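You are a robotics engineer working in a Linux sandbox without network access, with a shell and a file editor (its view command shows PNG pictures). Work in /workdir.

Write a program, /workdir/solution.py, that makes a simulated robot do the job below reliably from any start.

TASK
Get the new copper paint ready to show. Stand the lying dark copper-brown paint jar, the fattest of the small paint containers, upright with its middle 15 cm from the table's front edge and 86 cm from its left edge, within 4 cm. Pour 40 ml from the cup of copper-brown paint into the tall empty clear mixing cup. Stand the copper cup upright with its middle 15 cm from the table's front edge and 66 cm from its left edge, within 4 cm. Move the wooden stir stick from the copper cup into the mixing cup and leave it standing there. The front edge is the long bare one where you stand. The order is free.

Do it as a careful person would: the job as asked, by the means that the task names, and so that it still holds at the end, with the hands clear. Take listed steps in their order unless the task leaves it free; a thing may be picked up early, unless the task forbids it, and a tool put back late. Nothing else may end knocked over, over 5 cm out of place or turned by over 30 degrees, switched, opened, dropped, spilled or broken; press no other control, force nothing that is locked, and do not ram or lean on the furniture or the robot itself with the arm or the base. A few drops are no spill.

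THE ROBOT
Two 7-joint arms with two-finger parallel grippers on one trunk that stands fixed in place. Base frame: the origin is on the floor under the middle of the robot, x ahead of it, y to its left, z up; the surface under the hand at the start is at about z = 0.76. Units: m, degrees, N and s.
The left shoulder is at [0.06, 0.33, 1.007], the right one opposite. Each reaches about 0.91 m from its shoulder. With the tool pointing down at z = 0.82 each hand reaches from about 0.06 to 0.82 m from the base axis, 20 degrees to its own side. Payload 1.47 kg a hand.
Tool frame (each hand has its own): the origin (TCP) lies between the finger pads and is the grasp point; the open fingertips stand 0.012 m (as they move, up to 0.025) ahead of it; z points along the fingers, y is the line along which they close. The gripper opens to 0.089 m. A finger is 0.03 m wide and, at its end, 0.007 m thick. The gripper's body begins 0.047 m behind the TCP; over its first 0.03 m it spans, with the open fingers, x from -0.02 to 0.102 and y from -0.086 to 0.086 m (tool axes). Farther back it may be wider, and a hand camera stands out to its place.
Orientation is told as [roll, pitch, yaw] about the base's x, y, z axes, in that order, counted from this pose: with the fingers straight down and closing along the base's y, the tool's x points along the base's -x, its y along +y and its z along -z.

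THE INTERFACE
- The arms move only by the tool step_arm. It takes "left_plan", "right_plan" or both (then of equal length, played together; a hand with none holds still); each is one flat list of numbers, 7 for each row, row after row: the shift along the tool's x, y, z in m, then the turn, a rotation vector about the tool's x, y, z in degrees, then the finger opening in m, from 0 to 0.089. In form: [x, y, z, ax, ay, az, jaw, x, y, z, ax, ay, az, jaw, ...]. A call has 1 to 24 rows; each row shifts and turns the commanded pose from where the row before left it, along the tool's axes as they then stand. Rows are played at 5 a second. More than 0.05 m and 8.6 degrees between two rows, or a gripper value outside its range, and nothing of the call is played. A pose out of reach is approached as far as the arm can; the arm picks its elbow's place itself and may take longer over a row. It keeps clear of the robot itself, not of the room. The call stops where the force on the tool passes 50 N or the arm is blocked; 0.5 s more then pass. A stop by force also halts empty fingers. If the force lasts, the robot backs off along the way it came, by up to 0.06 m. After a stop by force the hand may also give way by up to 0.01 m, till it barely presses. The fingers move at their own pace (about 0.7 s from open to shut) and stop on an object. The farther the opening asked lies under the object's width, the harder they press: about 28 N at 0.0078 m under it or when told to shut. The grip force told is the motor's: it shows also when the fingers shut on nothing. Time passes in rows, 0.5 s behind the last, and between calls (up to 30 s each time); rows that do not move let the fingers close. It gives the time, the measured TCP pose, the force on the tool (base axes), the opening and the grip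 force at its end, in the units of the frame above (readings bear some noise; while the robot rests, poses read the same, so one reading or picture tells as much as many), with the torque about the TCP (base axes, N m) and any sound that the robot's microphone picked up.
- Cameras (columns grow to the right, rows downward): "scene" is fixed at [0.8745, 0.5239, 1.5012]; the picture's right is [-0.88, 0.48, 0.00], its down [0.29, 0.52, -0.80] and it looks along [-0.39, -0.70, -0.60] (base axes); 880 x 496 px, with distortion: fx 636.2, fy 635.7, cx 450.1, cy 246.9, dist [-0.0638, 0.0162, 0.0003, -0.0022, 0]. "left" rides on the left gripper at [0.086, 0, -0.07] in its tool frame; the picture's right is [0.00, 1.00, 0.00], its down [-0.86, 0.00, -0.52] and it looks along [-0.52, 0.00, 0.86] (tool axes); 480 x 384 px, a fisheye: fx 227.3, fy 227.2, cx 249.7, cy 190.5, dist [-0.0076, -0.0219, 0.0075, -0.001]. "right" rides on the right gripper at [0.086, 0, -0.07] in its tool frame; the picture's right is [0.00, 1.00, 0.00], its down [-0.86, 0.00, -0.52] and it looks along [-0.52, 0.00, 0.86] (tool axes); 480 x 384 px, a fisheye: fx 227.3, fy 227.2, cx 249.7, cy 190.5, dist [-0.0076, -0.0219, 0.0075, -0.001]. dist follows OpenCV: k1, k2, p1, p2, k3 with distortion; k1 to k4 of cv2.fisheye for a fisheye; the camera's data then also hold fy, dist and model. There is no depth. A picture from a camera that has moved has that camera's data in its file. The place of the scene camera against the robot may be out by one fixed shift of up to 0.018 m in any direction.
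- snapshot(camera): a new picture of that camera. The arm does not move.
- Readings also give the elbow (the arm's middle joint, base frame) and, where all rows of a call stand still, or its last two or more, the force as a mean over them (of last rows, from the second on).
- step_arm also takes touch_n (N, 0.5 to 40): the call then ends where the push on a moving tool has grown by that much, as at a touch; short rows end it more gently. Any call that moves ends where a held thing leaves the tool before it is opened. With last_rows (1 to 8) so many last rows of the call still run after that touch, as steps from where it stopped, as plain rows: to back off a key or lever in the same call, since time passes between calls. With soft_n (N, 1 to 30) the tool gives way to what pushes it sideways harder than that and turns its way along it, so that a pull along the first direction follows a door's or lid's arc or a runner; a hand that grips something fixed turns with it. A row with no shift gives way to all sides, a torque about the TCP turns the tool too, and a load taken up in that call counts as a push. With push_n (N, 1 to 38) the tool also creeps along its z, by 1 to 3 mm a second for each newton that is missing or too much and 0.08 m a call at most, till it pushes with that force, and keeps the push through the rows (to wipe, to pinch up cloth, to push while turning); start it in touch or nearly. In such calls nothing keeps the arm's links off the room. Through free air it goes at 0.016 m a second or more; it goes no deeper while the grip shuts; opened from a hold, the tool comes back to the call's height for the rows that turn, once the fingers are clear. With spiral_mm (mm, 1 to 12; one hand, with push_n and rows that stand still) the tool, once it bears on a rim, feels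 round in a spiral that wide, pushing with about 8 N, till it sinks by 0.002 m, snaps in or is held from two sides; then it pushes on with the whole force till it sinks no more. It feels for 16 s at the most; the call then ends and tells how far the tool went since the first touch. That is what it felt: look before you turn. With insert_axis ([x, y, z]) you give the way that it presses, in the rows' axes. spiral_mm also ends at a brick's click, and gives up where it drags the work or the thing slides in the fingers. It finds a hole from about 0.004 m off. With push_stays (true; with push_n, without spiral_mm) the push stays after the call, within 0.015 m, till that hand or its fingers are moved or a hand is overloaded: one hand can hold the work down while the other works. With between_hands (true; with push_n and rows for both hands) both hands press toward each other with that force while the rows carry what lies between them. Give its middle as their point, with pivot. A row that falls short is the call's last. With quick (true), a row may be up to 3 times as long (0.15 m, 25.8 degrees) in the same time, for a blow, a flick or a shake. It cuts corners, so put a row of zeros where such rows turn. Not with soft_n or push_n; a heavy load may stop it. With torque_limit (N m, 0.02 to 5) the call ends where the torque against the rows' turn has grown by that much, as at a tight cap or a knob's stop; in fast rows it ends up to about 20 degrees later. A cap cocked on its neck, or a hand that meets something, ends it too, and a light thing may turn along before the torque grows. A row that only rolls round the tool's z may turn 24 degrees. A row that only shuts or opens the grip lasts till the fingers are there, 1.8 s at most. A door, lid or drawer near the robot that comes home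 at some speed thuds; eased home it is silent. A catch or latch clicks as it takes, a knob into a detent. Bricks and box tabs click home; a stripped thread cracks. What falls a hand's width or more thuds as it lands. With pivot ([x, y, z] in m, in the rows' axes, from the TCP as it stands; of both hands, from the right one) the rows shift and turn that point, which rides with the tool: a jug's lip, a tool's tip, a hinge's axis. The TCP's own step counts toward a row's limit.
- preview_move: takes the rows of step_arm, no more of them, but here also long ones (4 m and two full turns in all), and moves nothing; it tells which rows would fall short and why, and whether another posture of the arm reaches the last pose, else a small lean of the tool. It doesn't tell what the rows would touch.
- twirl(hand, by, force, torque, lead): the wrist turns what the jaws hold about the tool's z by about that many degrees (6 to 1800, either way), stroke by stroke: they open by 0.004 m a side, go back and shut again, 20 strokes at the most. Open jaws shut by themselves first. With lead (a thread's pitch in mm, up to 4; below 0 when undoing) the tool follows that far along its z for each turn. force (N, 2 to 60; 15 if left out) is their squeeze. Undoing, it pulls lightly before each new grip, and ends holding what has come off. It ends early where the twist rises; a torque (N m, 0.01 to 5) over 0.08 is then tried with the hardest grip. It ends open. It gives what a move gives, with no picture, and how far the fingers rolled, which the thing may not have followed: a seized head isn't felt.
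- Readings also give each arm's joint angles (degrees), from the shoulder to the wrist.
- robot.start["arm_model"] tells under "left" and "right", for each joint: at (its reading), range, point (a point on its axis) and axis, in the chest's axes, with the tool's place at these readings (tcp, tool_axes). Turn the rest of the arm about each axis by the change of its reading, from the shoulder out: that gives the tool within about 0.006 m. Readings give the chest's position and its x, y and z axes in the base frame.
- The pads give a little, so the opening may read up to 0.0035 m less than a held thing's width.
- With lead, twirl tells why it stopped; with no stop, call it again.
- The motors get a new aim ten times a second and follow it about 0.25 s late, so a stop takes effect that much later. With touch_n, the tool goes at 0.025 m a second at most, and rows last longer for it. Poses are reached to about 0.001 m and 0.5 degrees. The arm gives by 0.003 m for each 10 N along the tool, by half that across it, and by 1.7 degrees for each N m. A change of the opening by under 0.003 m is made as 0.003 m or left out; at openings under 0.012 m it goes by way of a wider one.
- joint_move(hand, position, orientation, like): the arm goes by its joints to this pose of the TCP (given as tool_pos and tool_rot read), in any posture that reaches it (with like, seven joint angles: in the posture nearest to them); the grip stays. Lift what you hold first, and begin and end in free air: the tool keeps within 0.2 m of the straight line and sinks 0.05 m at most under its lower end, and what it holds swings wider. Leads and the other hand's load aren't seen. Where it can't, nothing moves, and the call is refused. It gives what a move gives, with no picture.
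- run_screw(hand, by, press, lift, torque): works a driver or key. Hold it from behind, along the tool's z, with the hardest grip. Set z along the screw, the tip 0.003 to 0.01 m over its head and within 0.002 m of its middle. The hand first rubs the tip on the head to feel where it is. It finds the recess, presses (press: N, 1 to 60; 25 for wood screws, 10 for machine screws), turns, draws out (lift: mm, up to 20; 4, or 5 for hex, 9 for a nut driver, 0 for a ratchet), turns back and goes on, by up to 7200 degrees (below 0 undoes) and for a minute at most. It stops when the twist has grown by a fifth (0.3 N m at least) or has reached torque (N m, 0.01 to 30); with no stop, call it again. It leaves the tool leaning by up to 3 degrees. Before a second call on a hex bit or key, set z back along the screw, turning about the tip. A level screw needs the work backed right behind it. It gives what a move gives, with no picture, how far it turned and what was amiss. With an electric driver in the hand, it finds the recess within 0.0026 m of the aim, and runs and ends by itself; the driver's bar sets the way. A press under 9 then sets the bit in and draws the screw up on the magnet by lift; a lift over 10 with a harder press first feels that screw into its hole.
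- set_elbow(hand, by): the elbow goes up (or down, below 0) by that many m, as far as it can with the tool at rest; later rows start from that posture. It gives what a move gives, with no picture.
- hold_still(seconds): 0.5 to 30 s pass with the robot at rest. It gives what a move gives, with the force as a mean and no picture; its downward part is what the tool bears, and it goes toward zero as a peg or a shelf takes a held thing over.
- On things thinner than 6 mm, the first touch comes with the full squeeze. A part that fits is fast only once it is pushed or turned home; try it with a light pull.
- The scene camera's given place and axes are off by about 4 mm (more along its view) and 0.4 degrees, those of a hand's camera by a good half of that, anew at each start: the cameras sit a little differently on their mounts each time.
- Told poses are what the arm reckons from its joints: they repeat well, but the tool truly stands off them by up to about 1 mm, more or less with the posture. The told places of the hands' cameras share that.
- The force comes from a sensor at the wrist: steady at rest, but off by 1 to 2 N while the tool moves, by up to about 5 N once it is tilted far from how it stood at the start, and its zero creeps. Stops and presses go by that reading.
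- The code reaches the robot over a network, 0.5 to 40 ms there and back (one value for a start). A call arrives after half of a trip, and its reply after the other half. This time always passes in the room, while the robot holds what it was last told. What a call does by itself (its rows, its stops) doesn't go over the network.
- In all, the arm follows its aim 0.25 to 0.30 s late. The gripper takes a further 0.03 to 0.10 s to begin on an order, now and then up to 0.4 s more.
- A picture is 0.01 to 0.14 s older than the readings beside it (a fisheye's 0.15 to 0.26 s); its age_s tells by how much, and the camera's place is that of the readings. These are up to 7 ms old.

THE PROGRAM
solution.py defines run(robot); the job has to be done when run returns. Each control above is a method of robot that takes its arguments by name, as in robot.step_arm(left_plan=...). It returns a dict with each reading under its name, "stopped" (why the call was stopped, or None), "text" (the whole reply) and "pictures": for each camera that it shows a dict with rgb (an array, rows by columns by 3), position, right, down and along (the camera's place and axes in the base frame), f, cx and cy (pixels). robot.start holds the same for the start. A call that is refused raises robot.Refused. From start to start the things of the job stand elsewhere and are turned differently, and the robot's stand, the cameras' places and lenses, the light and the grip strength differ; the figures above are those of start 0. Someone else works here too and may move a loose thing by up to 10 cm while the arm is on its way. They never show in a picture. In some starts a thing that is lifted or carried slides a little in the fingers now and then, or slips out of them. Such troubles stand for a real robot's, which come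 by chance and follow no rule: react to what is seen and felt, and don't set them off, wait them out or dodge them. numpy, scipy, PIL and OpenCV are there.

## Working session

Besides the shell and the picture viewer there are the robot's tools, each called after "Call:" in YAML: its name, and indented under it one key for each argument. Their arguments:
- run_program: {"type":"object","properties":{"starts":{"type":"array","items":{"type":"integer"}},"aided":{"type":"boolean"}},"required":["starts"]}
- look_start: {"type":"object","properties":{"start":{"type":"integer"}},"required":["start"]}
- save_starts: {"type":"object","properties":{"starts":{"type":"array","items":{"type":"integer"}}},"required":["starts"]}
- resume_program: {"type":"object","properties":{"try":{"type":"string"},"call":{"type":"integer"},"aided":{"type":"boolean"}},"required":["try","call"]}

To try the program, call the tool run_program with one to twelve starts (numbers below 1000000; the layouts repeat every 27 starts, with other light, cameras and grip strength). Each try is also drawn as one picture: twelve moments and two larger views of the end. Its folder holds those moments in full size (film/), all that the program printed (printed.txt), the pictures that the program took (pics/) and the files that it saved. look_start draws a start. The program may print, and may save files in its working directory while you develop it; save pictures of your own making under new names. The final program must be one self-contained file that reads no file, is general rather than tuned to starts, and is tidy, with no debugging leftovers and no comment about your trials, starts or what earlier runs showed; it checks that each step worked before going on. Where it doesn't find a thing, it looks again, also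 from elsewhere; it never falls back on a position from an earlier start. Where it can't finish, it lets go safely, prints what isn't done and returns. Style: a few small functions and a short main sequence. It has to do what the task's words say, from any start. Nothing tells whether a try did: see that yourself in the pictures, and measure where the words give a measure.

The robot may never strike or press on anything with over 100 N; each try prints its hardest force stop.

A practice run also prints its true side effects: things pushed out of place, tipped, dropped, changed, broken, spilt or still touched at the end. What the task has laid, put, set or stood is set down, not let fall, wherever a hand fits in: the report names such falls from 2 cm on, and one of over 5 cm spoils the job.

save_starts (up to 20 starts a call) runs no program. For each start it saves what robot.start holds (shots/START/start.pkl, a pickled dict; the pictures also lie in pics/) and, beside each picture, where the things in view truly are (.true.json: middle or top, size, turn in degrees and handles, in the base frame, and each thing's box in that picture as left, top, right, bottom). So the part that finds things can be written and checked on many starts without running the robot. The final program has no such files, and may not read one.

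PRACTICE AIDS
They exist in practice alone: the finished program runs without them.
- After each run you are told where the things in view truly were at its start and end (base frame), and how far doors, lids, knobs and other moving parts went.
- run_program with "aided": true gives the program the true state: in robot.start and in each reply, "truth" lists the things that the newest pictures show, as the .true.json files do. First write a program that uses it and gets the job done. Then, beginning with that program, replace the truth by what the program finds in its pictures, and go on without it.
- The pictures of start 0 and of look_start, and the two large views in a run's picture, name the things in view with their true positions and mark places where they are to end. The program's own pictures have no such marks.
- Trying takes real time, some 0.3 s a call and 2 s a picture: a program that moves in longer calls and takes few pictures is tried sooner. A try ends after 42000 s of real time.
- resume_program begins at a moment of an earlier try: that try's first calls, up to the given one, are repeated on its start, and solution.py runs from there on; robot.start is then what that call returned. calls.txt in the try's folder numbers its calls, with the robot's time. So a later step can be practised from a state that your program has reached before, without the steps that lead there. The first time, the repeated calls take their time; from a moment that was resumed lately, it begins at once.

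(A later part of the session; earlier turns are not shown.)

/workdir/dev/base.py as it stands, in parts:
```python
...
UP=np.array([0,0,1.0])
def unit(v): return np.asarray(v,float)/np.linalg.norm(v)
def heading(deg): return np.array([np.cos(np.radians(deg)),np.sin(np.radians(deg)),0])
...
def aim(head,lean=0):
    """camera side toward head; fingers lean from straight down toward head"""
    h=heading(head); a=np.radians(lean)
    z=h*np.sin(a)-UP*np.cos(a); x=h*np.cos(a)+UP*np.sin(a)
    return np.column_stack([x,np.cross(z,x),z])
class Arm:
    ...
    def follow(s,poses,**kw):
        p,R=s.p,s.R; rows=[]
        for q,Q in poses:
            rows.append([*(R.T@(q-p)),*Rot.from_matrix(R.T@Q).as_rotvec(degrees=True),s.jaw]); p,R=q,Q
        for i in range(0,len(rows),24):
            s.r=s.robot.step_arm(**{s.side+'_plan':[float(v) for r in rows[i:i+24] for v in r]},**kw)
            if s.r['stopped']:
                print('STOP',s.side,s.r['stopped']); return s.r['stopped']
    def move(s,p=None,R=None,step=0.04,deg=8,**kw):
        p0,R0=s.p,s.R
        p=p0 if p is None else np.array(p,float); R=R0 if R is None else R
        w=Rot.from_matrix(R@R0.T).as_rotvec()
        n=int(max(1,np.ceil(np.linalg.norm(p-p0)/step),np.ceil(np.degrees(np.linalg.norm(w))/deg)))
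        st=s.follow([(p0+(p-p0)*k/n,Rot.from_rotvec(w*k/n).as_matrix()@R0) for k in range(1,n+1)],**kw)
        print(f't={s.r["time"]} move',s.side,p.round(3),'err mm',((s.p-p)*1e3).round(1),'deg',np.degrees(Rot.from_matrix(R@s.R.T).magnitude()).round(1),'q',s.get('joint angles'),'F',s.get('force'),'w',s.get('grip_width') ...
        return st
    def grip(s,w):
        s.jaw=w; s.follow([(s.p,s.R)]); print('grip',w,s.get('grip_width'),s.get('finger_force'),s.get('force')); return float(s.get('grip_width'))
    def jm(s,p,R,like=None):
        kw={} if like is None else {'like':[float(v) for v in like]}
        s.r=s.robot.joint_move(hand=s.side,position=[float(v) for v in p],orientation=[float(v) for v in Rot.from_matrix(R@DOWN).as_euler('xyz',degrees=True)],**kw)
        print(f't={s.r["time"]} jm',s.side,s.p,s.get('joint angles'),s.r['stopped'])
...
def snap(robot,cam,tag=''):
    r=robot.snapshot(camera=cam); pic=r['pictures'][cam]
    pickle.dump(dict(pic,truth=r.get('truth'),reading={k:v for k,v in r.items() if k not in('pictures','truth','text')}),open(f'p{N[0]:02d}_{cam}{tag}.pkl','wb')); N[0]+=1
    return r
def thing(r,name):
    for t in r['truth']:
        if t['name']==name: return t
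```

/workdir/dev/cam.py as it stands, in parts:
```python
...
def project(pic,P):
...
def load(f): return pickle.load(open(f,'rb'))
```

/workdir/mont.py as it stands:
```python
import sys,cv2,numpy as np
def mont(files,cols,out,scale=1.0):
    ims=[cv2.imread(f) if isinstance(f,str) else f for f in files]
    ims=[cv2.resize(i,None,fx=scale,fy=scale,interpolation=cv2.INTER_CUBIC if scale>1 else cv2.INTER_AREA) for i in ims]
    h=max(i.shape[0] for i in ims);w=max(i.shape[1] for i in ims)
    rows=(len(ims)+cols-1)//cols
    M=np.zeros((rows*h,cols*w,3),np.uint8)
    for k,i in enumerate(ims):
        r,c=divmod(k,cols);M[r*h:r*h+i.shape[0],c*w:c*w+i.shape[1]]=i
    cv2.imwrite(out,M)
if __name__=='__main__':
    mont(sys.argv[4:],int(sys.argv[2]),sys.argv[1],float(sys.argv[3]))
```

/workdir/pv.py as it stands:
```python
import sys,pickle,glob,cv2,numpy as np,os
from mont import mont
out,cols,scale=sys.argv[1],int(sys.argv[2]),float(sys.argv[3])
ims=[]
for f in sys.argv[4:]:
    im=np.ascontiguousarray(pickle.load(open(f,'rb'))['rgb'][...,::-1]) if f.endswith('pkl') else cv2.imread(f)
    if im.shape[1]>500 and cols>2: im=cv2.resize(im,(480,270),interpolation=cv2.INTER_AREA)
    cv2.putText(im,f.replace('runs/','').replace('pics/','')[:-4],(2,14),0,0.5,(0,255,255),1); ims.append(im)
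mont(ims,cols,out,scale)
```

View /workdir/v/a.png

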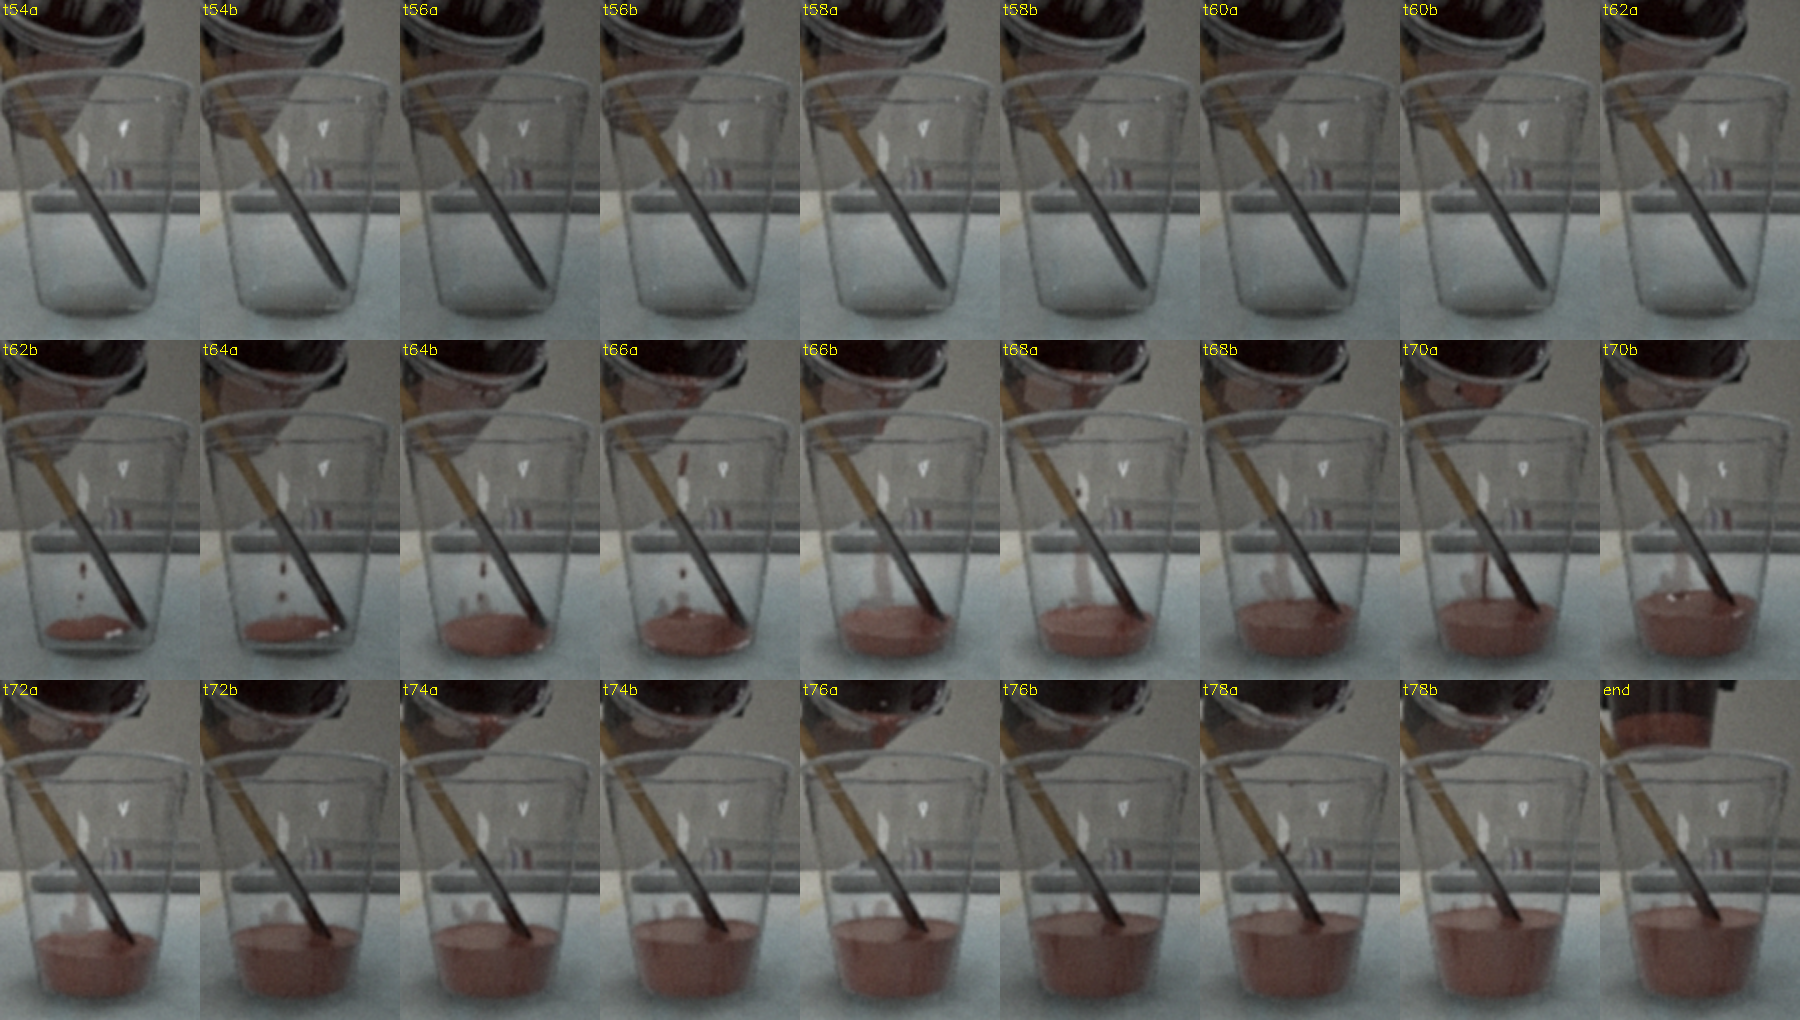

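View /workdir/v/b.png

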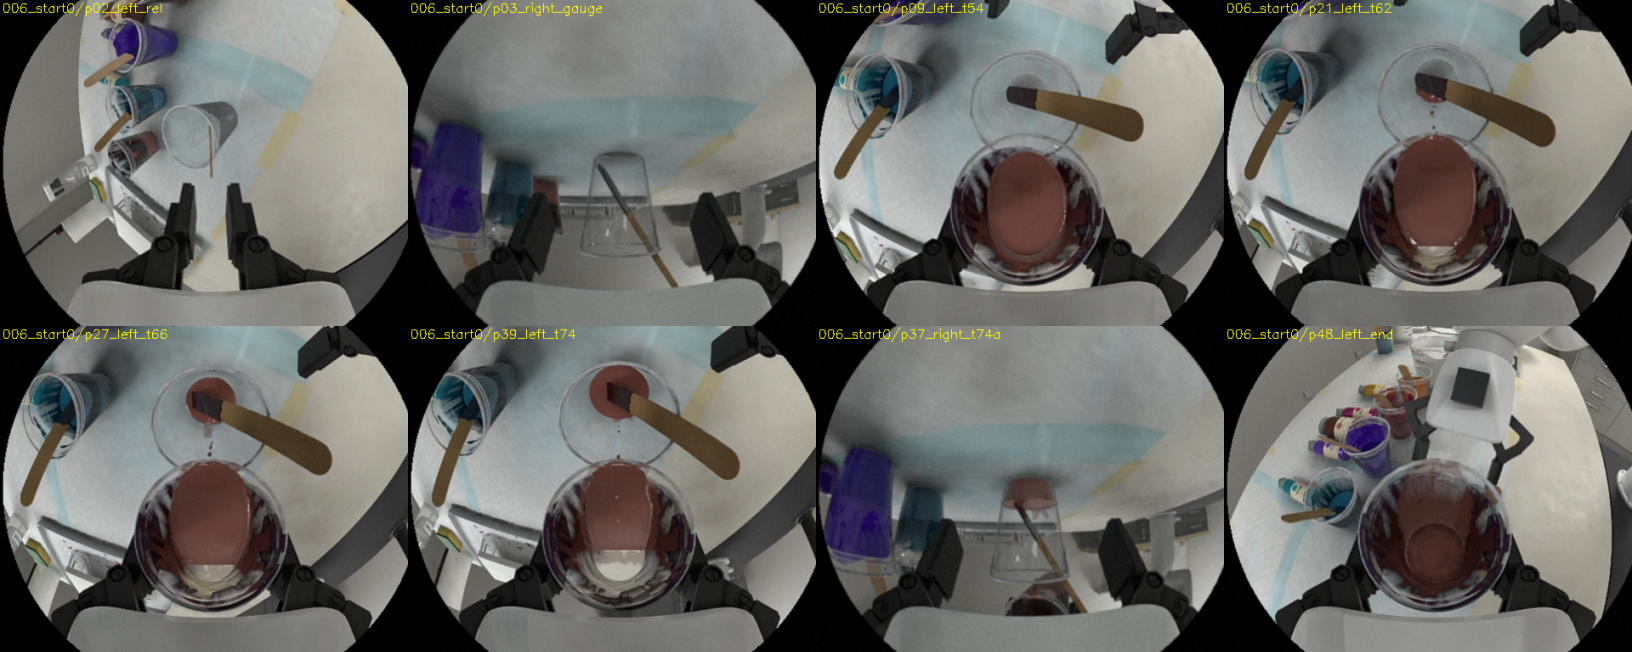

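```bash
cd /workdir; cat > t.py <<'E'
import sys,glob; sys.path.insert(0,'dev')
from cam import *; from base import *; from mont import mont
from scipy.optimize import least_squares
from scipy.ndimage import gaussian_filter
d='runs/006_start0/'
t=np.linspace(0,2*np.pi,90)
def sil(pic,c,r0,z0,h,k,box,S=8):
    P=np.concatenate([np.stack([c[0]+r*np.cos(t),c[1]+r*np.sin(t),z+0*t],1) for r,z in[(r0,z0),(r0+k*h,z0+h)]])
    uv=project(pic,P)-box[:2]
    hull=cv2.convexHull(uv.astype(np.float32))[:,0].astype(float)
    e=np.roll(hull,-1,0)-hull; n=np.stack([e[:,1],-e[:,0]],1)/(np.linalg.norm(e,axis=1)[:,None]+1e-12)
    G=np.stack(np.meshgrid(np.arange(box[2]),np.arange(box[3])),-1)
    return (G@n.T-(hull*n).sum(1)).max(-1)
ims=[]
for f in sorted(glob.glob(d+'*right_t*b.pkl'))[6:]+glob.glob(d+'*right_end.pkl'):
    pic=load(f); u,v=project(pic,[0.542,-0.07,0.78]).astype(int); box=np.array([u-45,v-32,90,64])
    im=pic['rgb'][v-32:v+32,u-45:u+45].astype(float); red=(im[...,0]-im[...,1]/2-im[...,2]/2)
    def mod(x): return x[5]+x[6]/(1+np.exp(sil(pic,[0.542+x[0]/1e3,-0.07],x[1]/1e3,0.762+x[2]/1e3,x[3]/1e3,x[4],box)/x[7]))
    r=least_squares(lambda x:(mod(x)-red).ravel(),[0,22,3,12,0.14,-8,35,0.8],loss='soft_l1',f_scale=4,diff_step=1e-3,x_scale=[1,1,1,1,.1,5,5,.3])
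    x=r.x; r0,h,k=x[1],x[3],x[4]; r1=r0+k*h
    print(f[-9:],x.round(2),'V',round(np.pi*h*(r0*r0+r0*r1+r1*r1)/3e3,1))
    ims+=[cv2.resize(np.clip(np.dstack([a]*3)*4+60,0,255).astype(np.uint8),None,fx=4,fy=4,interpolation=cv2.INTER_NEAREST) for a in (red,red-mod(x)+15)]
print(pic['position'])
mont(ims[-8:],4,'v/a.png')
E
python3 t.py
```

```text
_t66b.pkl [-1.61 19.68 -0.3  10.02  0.32 -4.74 29.58  1.19] V 14.3
_t68b.pkl [-1.59 19.81 -0.31 13.5   0.3  -4.11 25.83  1.12] V 20.2
_t70b.pkl [-1.73 19.87 -0.37 17.48  0.22 -4.14 26.08  1.26] V 26.2
_t72b.pkl [-2.   20.29 -0.67 21.25  0.19 -3.99 24.92  1.28] V 33.4
_t74b.pkl [-2.09 20.41 -0.63 23.82 -1.9  -4.56 27.04  1.46] V 13.1
_t76b.pkl [-2.14 20.51 -0.62 26.71  0.17 -4.38 25.15  1.51] V 43.8
_t78b.pkl [-2.2  20.54 -0.69 29.12 -1.58 -5.15 28.35  1.57] V 16.7
t_end.pkl [-2.23 20.4  -0.7  29.49  0.18 -4.84 27.16  1.49] V 49.5
[ 0.5416 -0.2552  0.8214]
```

View /workdir/v/a.png

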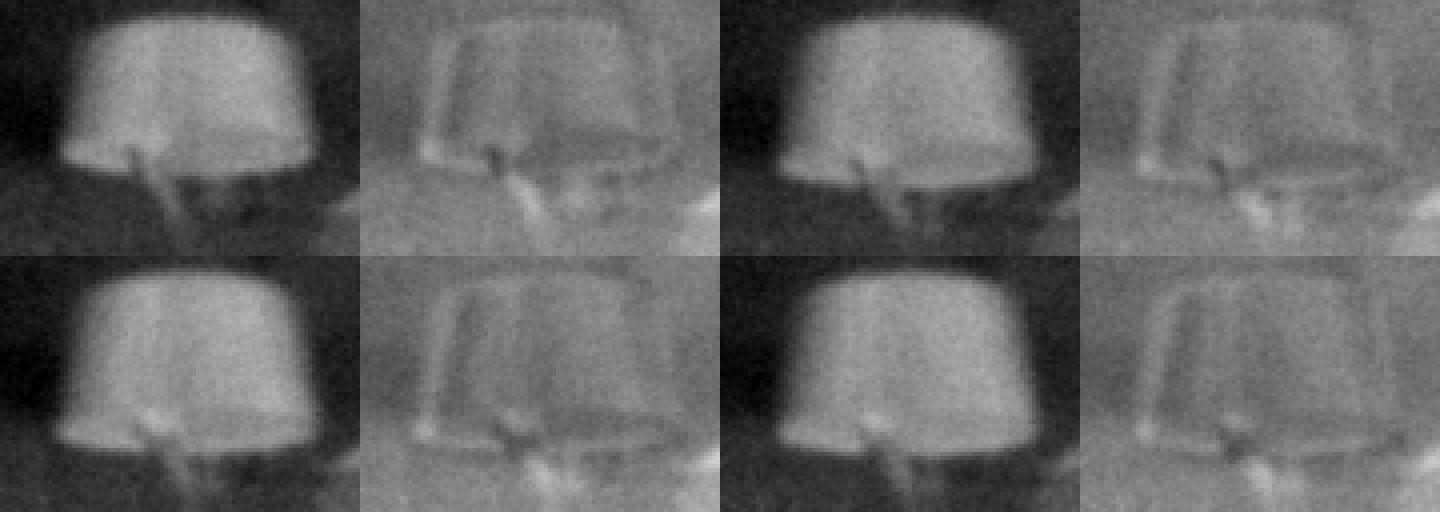

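```bash
cd /workdir; cat > dev/e4.py <<'E'
def run(robot):
    L,Rr=Arm(robot,'left'),Arm(robot,'right')
    cup=np.array(thing(robot.start,'copper paint cup')['centre']);mix=np.array(thing(robot.start,'empty mixing cup')['centre'])
    st=thing(robot.start,'copper stir stick'); sc=np.array(st['centre'])
    L.jm([0.36,0.42,1.15],aim(0),[0,-20,0,90,0,100,0])
    Rr.jm([0.40,-0.30,1.15],aim(0),[0,-20,0,90,0,100,0])
    L.jaw=0.03
    ld=unit((sc-cup)*[1,1,0]); ax=ld*np.sin(np.radians(30))+UP*np.cos(np.radians(30))
    wd=np.cross(ld,UP)
    R=np.column_stack([wd,np.cross(-ax,wd),-ax]); g=sc+ax*0.072
    L.move(g+ax*0.06,R); L.move(g,R,step=0.015); L.grip(0.0)
    L.move(g+ax*0.05+UP*0.11,R,step=0.02)
    L.move([0.35,0.5,1.05],R); L.move([0.35,0.5,0.89],R); L.grip(0.089); L.move([0.4,0.3,1.05],aim(-40,30))
    def weigh(tag):
        Rg=aim(45,50); g=mix+UP*0.024-heading(45)*0.008
        Rr.move(mix+[-0.04,-0.1,0.17],Rg)
        Rr.move(mix+UP*0.09-heading(45)*0.06,aim(45,20)); snap(robot,'right','_top'+tag)
        Rr.move(g-Rg[:,2]*0.08,Rg);Rr.move(g,Rg,step=0.015);Rr.grip(0.072);Rr.grip(0.063)
        Rr.move(g+UP*0.12-[0.05,0,0],step=0.02); s=np.array([0.57,-0.69,0.824])+g-mix
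        Rr.move([0.47,-0.55,0.97],step=0.02);Rr.move(s+UP*0.1,step=0.02);Rr.move(s+UP*0.001,step=0.01);Rr.grip(0.089)
        Rr.move(s-Rg[:,2]*0.08); Rr.move([0.46,-0.72,0.92],aim(20,30)); robot.hold_still(seconds=2); snap(robot,'right','_scale'+tag)
        Rr.move(s-Rg[:,2]*0.08,Rg);Rr.move(s,step=0.015);Rr.grip(0.072);Rr.grip(0.063)
        Rr.move(s+UP*0.1,step=0.02);Rr.move([0.47,-0.55,0.97],step=0.02);Rr.move(g+UP*0.12-[0.05,0,0],step=0.02);Rr.move(g+UP*0.03,step=0.02);Rr.move(g+UP*0.001,step=0.01);Rr.grip(0.089)
        Rr.move(g-Rg[:,2]*0.08);Rr.move(mix+[-0.04,-0.1,0.17],Rg)
    weigh('0')
    H=-70; Rg=aim(H,60); g=cup+UP*0.018-heading(H)*0.008
    L.move(g-Rg[:,2]*0.10+UP*0.12,Rg); L.move(g-Rg[:,2]*0.10,Rg); L.move(g,Rg,step=0.015); L.grip(0.071);L.grip(0.062)
    L.move(g+UP*0.01,step=0.01);L.move(g+UP*0.02-heading(H)*0.03,step=0.015);L.move(g+UP*0.12-heading(H)*0.05,Rg,step=0.015)
    L.move([0.54,0.1,0.944],step=0.02)
    lip=Rg.T@(cup+UP*0.044+heading(H)*0.0365-g)
    def pose(t):
        R=aim(H,60-t); l=mix+UP*(0.044+0.012+max(0.012,0.09*np.cos(np.radians(min(90,t*1.35)))))+heading(H)*0.003
        return l-R@lip,R
    L.move(*pose(0),step=0.02)
    for t1 in (67,73,77,84):
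        Rr.move(mix+[0,-0.14,0.17],aim(0,0))
        Rr.move(mix+[0,-0.14,0.15],aim(-90,-42)); Rr.move(mix+[0,-0.075,0.02],aim(-90,-42))
        L.move(*pose(0),step=0.02)
        L.follow([pose(t) for t in range(3,58,3)]+[pose(t) for t in range(58,t1+1)]); robot.hold_still(seconds=6); snap(robot,'right',f'_p{t1}')
        L.follow([pose(t) for t in range(t1-3,-1,-3)]); L.move([0.54,0.15,0.944],Rg,step=0.02)
        r=snap(robot,'right',f'_g{t1}'); print(thing(r,'empty mixing cup'))
        Rr.move(mix+[0,-0.14,0.15],aim(-90,-42));Rr.move(mix+[0,-0.14,0.17],aim(0,0))
        weigh(str(t1))
E
cat dev/base.py dev/e4.py > solution.py
```

```text
(no output)
```

Call:
run_program:
  starts: [3]
  aided: true

```text
start 3: the program ran to its end; ended at 434 s after 214 calls; force stops 0; side effects: cup pour tipped; cup pour was pushed out of place; picture: runs/007_start3/film.png
truly, at the start (base frame, m): copper paint jar middle [0.792, -0.192, 0.787], turned -88.0 degrees; bare table front top [0.317, -0.2, 0.76], turned -90.0 degrees; copper paint cup middle [0.669, 0.055, 0.806], turned -90.0 degrees; empty mixing cup middle [0.512, -0.07, 0.806], turned -8.0 degrees; copper stir stick middle [0.666, 0.074, 0.831], turned -169.0 degrees; cup pour top [0.512, -0.07, 0.766], turned -8.0 degrees; berry stir stick middle [0.673, -0.219, 0.831], turned -171.0 degrees; violet stir stick middle [0.683, -0.126, 0.831], turned 161.0 degrees; gold stir stick middle [0.681, -0.311, 0.831], turned -173.0 degrees; berry paint cup middle [0.676, -0.239, 0.806], turned -90.0 degrees; violet paint cup middle [0.676, -0.144, 0.806], turned -90.0 degrees; teal stir stick middle [0.673, -0.026, 0.831], turned 176.0 degrees; gold paint cup middle [0.683, -0.33,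 0.806], turned -90.0 degrees; teal paint cup middle [0.671, -0.046, 0.806], turned -90.0 degrees; white stir stick middle [0.673, -0.447, 0.825], turned -103.0 degrees
truly, at the end (base frame, m): copper paint jar middle [0.792, -0.192, 0.787], turned -88.0 degrees; bare table front top [0.317, -0.2, 0.76], turned -90.0 degrees; copper paint cup middle [0.528, -0.01, 0.806], turned -81.0 degrees; empty mixing cup middle [0.511, -0.403, 0.792], turned -25.0 degrees; copper stir stick middle [0.377, 0.47, 0.761], turned 172.0 degrees; cup pour top [0.492, -0.438, 0.787], turned -25.0 degrees; teal stir stick middle [0.672, -0.027, 0.83], turned 178.0 degrees; berry stir stick middle [0.673, -0.219, 0.831], turned -171.0 degrees; small riser cup middle [0.57, 0.35, 0.788], turned -90.0 degrees; violet stir stick middle [0.683, -0.126, 0.831], turned 161.0 degrees; violet paint cup middle [0.676, -0.144, 0.806], turned -90.0 degrees; teal paint cup middle [0.671, -0.046, 0.806], turned -90.0 degrees; berry paint cup middle [0.676, -0.239, 0.806], turned -90.0 degrees; gold stir stick middle [0.681, -0.311, 0.831], turned -173.0 degrees; gold paint cup middle [0.683, -0.33, 0.806], turned -90.0 degrees; small riser cup middle [0.74, 0.35, 0.788], turned -90.0 degrees
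truly, parts that move: teal bottle lid turns from 0 (shut) to 150 (open) degrees: 0 at the start, 0 to 0 on the way, 0 at the end; kitchen scale tare button slides from 0 (shut) to 2 (open) mm: -0 at the start, -0 to -0 on the way, -0 at the end; spinner plate turns from 0 (shut) to 360 (open) degrees: -0 at the start, -0 to -0 on the way, -0 at the end; medium pump slides from 0 (shut) to 18 (open) mm: -0 at the start, -0 to -0 on the way, -0 at the end; spinner switch turns from -12 (shut) to 12 (open) degrees: -12 at the start, -12 to -12 on the way, -12 at the end
-0.4 -0.4]
grip 0.063 0.0627 0.1 [ 0.6 -0.6 -0.4]
t=396.8 move right [ 0.456 -0.076  0.95 ] err mm [ 0.9  0.1 -0.2] deg 0.2 q [  37.1  -12.7    1.7  144.8  109.     5.4 -112.5] F [ 0.3  0.1 -0.1] w 0.0627
t=402.1 move right [ 0.47 -0.55  0.97] err mm [ 0.4  0.  -0.4] deg 0.2 q [   3.5    2.5  -53.5  124.5   55.4   72.2 -121.9] F [ 0.5 -0.3 -0.1] w 0.0627
t=404.4 move right [ 0.564 -0.696  0.948] err mm [0.1 0.5 1. ] deg 0.1 q [ -23.3   43.   -44.7   79.8   74.2   95.2 -121.8] F [ 0.3 -0.6  0.2] w 0.0627
t=407.2 move right [ 0.564 -0.696  0.849] err mm [-0.2 -0.9  0. ] deg 0.1 q [ -24.3   50.8  -41.5   82.8   78.4   89.9 -130. ] F [ 0.3 -0.6  0.3] w 0.0627
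grip 0.089 0.0888 0.1 [ 0.1 -0.5  0. ]
t=409.4 move right [ 0.521 -0.739  0.899] err mm [0.1 0.1 0.7] deg 0.1 q [ -30.    49.2  -44.8   77.8   75.5   98.  -128.5] F [ 0.3 -0.5 -0.3] w 0.0888
t=410.9 move right [ 0.46 -0.72  0.92] err mm [-0.8  0.6 -0.9] deg 0.3 q [   2.4   29.8  -66.3  109.4   63.4   68.7 -110.8] F [ 0.2  0.1 -0.2] w 0.0888
t=414.8 move right [ 0.521 -0.739  0.899] err mm [1.4 0.3 2.3] deg 0.3 q [ -30.5   49.   -43.9   77.3   74.9   97.6 -128.4] F [0.1 0.6 0.1] w 0.0888
t=416.6 move right [ 0.564 -0.696  0.848] err mm [ 0.3 -0.6 -2. ] deg 0.1 q [ -23.9   51.4  -42.1   82.6   79.    90.2 -130.4] F [0.1 0.1 0.2] w 0.0888
grip 0.072 0.0719 0.0 [ 0.1 -0.6 -0.1]
grip 0.063 0.0627 0.3 [ 0.3 -0.2 -0.2]
t=420.2 move right [ 0.564 -0.696  0.948] err mm [-0.7  0.5 -0.4] deg 0.1 q [ -22.7   43.2  -45.5   80.1   74.6   95.4 -122.2] F [ 0.1 -0.7 -0.6] w 0.0627
t=422.6 move right [ 0.47 -0.55  0.97] err mm [-0.7  1.  -1. ] deg 0.2 q [   5.2    2.2  -55.3  124.9   55.4   71.9 -122.2] F [ 0.1 -0.2 -0.6] w 0.0627
t=427.9 move right [ 0.456 -0.076  0.95 ] err mm [ 0.8 -0.7 -0.4] deg 0.1 q [  37.4  -12.8    1.2  144.9  109.5    5.4 -113.4] F [ 0.8  0.  -0.2] w 0.0627
t=429.6 move right [ 0.506 -0.076  0.86 ] err mm [ 0.5 -1.   0.9] deg 0.1 q [  29.7    7.1    0.2  135.3  134.    16.1 -144.9] F [ 0.5 -0.3  0. ] w 0.0627
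t=430.8 move right [ 0.506 -0.076  0.831] err mm [ 1.1 -0.2  0.7] deg 0.1 q [  30.2   11.5   -1.4  134.8  139.8   19.6 -151.7] F [-0.3 -0.4 -0.1] w 0.0627
grip 0.089 0.0888 0.0 [ 0.1 -0.5 -0.1]
t=432.7 move right [ 0.463 -0.119  0.881] err mm [-0.4 -0.4 -0.4] deg 0.1 q [  28.9   -6.1   -1.1  147.6  127.4   16.5 -139.8] F [-0.1 -0.7 -0.6] w 0.0888
t=433.8 move right [ 0.472 -0.17   0.976] err mm [-0.2  0.1 -0.2] deg 0.3 q [ 30.2 -24.6  -9.1 153.7  75.2  15.6 -92.9] F [ 0.1 -0.4 -1. ] w 0.0888
```

```bash
cd /workdir; grep -nE "STOP|grip 0.06|name" runs/007_start3/printed.txt | cut -c1-200; grep -E "move" runs/007_start3/printed.txt | python3 -c "
import sys,re
for l in sys.stdin:
    e=[abs(float(v)) for v in re.search(r'err mm \[(.*?)\]',l).group(1).split()]
    if max(e)>5: print(l[:170].strip())
" | head
```

```text
16:grip 0.063 0.066 6.9 [-0.3 -0.9  2.7]
18:STOP right stopped in row 22 (right hand): the held thing left the tool; the commanded pose is now the measured one
28:grip 0.063 0.0627 0.0 [ 0.4 -0.3  0.1]
41:grip 0.062 0.0653 8.4 [-1.  -0.4  2.5]
53:{'name': 'empty mixing cup', 'centre': [0.511, -0.403, 0.792], 'size': [0.073, 0.071, 0.088], 'yaw': -25.0, 'tilt': 82, 'foot_top_z': [0.738, 0.846]}
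61:grip 0.063 0.0627 0.0 [ 0.8 -0.6  0.1]
72:grip 0.063 0.0627 0.1 [ 0.2 -0.7 -0.1]
86:{'name': 'empty mixing cup', 'centre': [0.511, -0.403, 0.792], 'size': [0.073, 0.071, 0.088], 'yaw': -25.0, 'tilt': 82, 'foot_top_z': [0.738, 0.846]}
94:grip 0.063 0.0627 0.0 [-0.1 -0.4 -0.5]
105:grip 0.063 0.0627 0.0 [ 0.6 -0.5  0. ]
119:{'name': 'empty mixing cup', 'centre': [0.511, -0.403, 0.792], 'size': [0.073, 0.071, 0.088], 'yaw': -25.0, 'tilt': 82, 'foot_top_z': [0.738, 0.846]}
127:grip 0.063 0.0627 0.1 [ 0.3 -0.4 -0.4]
138:grip 0.063 0.0627 0.0 [ 0.  -0.5 -0.6]
152:STOP left stopped in row 22 (left hand): the held thing left the tool; the commanded pose is now the measured one
154:{'name': 'empty mixing cup', 'centre': [0.511, -0.403, 0.792], 'size': [0.073, 0.071, 0.088], 'yaw': -25.0, 'tilt': 82, 'foot_top_z': [0.738, 0.846]}
162:grip 0.063 0.0627 0.1 [ 0.6 -0.6 -0.4]
173:grip 0.063 0.0627 0.3 [ 0.3 -0.2 -0.2]
t=39.3 move right [ 0.47 -0.55  0.97] err mm [-0.8 44.5  0.4] deg 0.2 q [  34.4  -21.   -73.4  133.9   37.9   53.1 -107.3] F [ 0.5 -0.1  0.1] w 0.0627
```

View /workdir/runs/007_start3/film.png

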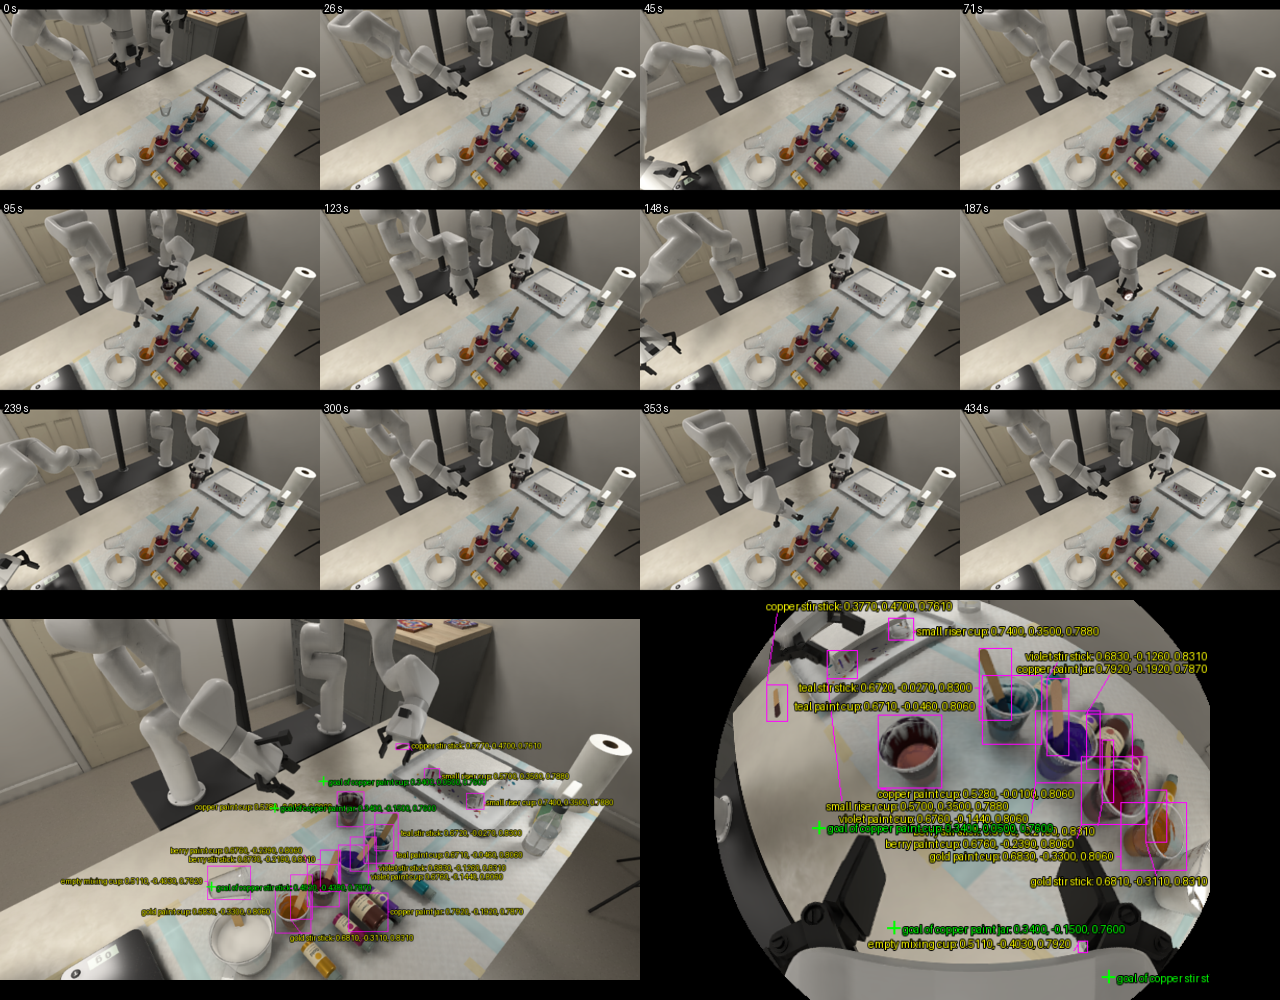

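```bash
cd /workdir; sed -n '15,19p;40,53p;79,86p;146,153p' runs/007_start3/printed.txt | sed -E 's/ q \[[^]]*\]//' | cut -c1-150; python3 - <<'E'
import pickle,glob
for f in sorted(glob.glob('runs/007_start3/*.pkl')):
    for t in pickle.load(open(f,'rb'))['truth']:
        if t['name']=='copper paint cup': print(f[-18:],t['centre'],t['tilt'])
E
python3 pv.py v/b.png 4 0.85 runs/007_start3/*right_[pg][0-9]*.pkl
```

```text
grip 0.072 0.0719 0.1 [ 0.3 -0.6  0.3]
grip 0.063 0.066 6.9 [-0.3 -0.9  2.7]
t=34.5 move right [ 0.456 -0.076  0.95 ] err mm [ 0.6 -0.8 -0.8] deg 0.1 F [ 0.7 -0.9 -0.2] w 0.066
STOP right stopped in row 22 (right hand): the held thing left the tool; the commanded pose is now the measured one
t=39.3 move right [ 0.47 -0.55  0.97] err mm [-0.8 44.5  0.4] deg 0.2 F [ 0.5 -0.1  0.1] w 0.0627
grip 0.071 0.0709 0.3 [-0.7 -0.7  1.2]
grip 0.062 0.0653 8.4 [-1.  -0.4  2.5]
t=80.0 move left [0.666 0.063 0.834] err mm [ 0.1 -0.2 -1.2] deg 0.1 F [-1.5 -0.5  0.2] w 0.0653
t=81.2 move left [0.656 0.091 0.844] err mm [-0.4  0.2  0.6] deg 0.1 F [-1.1 -1.   0.3] w 0.0653
t=83.1 move left [0.649 0.11  0.944] err mm [-0.2  0.1 -0.9] deg 0.1 F [-1.3 -1.4 -0.6] w 0.0653
t=84.8 move left [0.54  0.1   0.944] err mm [ 0.2 -0.1  0.2] deg 0.1 F [-0.9 -0.9  0.1] w 0.0653
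t=86.8 move left [ 0.498 -0.031  0.926] err mm [ 0.6 -0.1  0.2] deg 0.1 F [-1.1 -0.7 -0.2] w 0.0653
t=89.3 move right [ 0.512 -0.21   0.976] err mm [ 0.3 -0.2 -0.9] deg 0.1 q [-7.000e-01 -7.000e-01  1.550e+01  1.164e+02  1.000e-01  6.420e+01
  1.480e+01] F [ 0.  -0.1 -0.1] w 0.0888
t=92.6 move right [ 0.512 -0.21   0.956] err mm [-0.4  0.5  0.5] deg 0.3 F [ 0.2 -1.1  0.3] w 0.0888
t=93.9 move right [ 0.512 -0.145  0.826] err mm [ 0.3  0.1 -0.2] deg 0.4 F [ 0.  -0.8  0.2] w 0.0888
t=94.7 move left [ 0.498 -0.031  0.926] err mm [-0.2  0.5  0.1] deg 0.1 F [-1.  -0.5  0. ] w 0.0653
t=116.5 move left [0.54  0.15  0.944] err mm [ 0.4 -0.4 -1. ] deg 0.6 F [-1.  -1.  -0.1] w 0.0647
{'name': 'empty mixing cup', 'centre': [0.511, -0.403, 0.792], 'size': [0.073, 0.071, 0.088], 'yaw': -25.0, 'tilt': 82, 'foot_top_z': [0.738, 0.846]}
t=169.6 move right [ 0.463 -0.119  0.881] err mm [-0.1 -0.9 -0.7] deg 0.1 F [ 0.4 -0.3 -0.1] w 0.0888
t=170.7 move right [ 0.472 -0.17   0.976] err mm [0.3 0.  0.4] deg 0.3 F [ 0.  -1.1  0.1] w 0.0888
t=173.0 move right [ 0.512 -0.21   0.976] err mm [0.8 0.1 0.3] deg 0.4 F [0.  0.1 0. ] w 0.0888
t=177.0 move right [ 0.512 -0.21   0.956] err mm [-0.4  0.7 -0.3] deg 0.4 F [-0.1 -1.2  0.2] w 0.0888
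t=178.3 move right [ 0.512 -0.145  0.826] err mm [ 0.  -0.5  0.2] deg 0.4 F [ 0.4 -1.2  0.1] w 0.0888
t=181.7 move left [ 0.498 -0.031  0.926] err mm [ 0.7 -0.7  1.4] deg 0.2 F [-0.5 -0.3 -0.2] w 0.0647
t=204.2 move left [0.54  0.15  0.944] err mm [-1.1  0.6 -0.3] deg 0.3 F [-0.9 -0.6  0.2] w 0.0647
{'name': 'empty mixing cup', 'centre': [0.511, -0.403, 0.792], 'size': [0.073, 0.071, 0.088], 'yaw': -25.0, 'tilt': 82, 'foot_top_z': [0.738, 0.846]}
t=345.5 move right [ 0.472 -0.17   0.976] err mm [ 0.3  0.2 -0.3] deg 0.3 F [-0.1 -0.8 -0.4] w 0.0888
t=347.9 move right [ 0.512 -0.21   0.976] err mm [ 0.6 -0.2  0.5] deg 0.4 q [-9.200e+00 -8.000e-01  2.400e+01  1.163e+02  1.000e-01  6.430e+01
  1.480e+01] F [-0.2  0.5 -0.2] w 0.0888
t=351.3 move right [ 0.512 -0.21   0.956] err mm [-0.2  0.1 -0.2] deg 0.3 F [ 0.  -0.8 -0.3] w 0.0888
t=352.6 move right [ 0.512 -0.145  0.826] err mm [-0.7  0.5 -0.3] deg 0.2 F [-0.9 -1.  -0.1] w 0.0888
t=355.2 move left [ 0.498 -0.031  0.926] err mm [ 0.5 -0.2  0.2] deg 0.2 F [-0.8  0.  -0.4] w 0.064
STOP left stopped in row 22 (left hand): the held thing left the tool; the commanded pose is now the measured one
t=381.1 move left [0.54  0.15  0.944] err mm [ 0.   0.6 -0.7] deg 0.2 F [-1.  -0.1  0.6] w 0.062
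p00_right_top0.pkl [0.669, 0.055, 0.806] 0
1_right_scale0.pkl [0.669, 0.055, 0.806] 0
/p02_right_p67.pkl [0.498, -0.032, 0.879] 42
/p03_right_g67.pkl [0.548, 0.128, 0.93] 23
04_right_top67.pkl [0.548, 0.128, 0.93] 23
_right_scale67.pkl [0.548, 0.128, 0.93] 23
/p06_right_p73.pkl [0.498, -0.032, 0.884] 49
/p07_right_g73.pkl [0.547, 0.129, 0.931] 23
08_right_top73.pkl [0.547, 0.129, 0.931] 23
_right_scale73.pkl [0.547, 0.129, 0.931] 22
/p10_right_p77.pkl [0.499, -0.033, 0.888] 57
/p11_right_g77.pkl [0.547, 0.128, 0.932] 21
12_right_top77.pkl [0.547, 0.128, 0.932] 21
_right_scale77.pkl [0.547, 0.128, 0.932] 20
/p14_right_p84.pkl [0.496, -0.027, 0.806] 0
/p15_right_g84.pkl [0.496, -0.027, 0.806] 0
16_right_top84.pkl [0.496, -0.027, 0.806] 0
_right_scale84.pkl [0.525, -0.012, 0.806] 0
```

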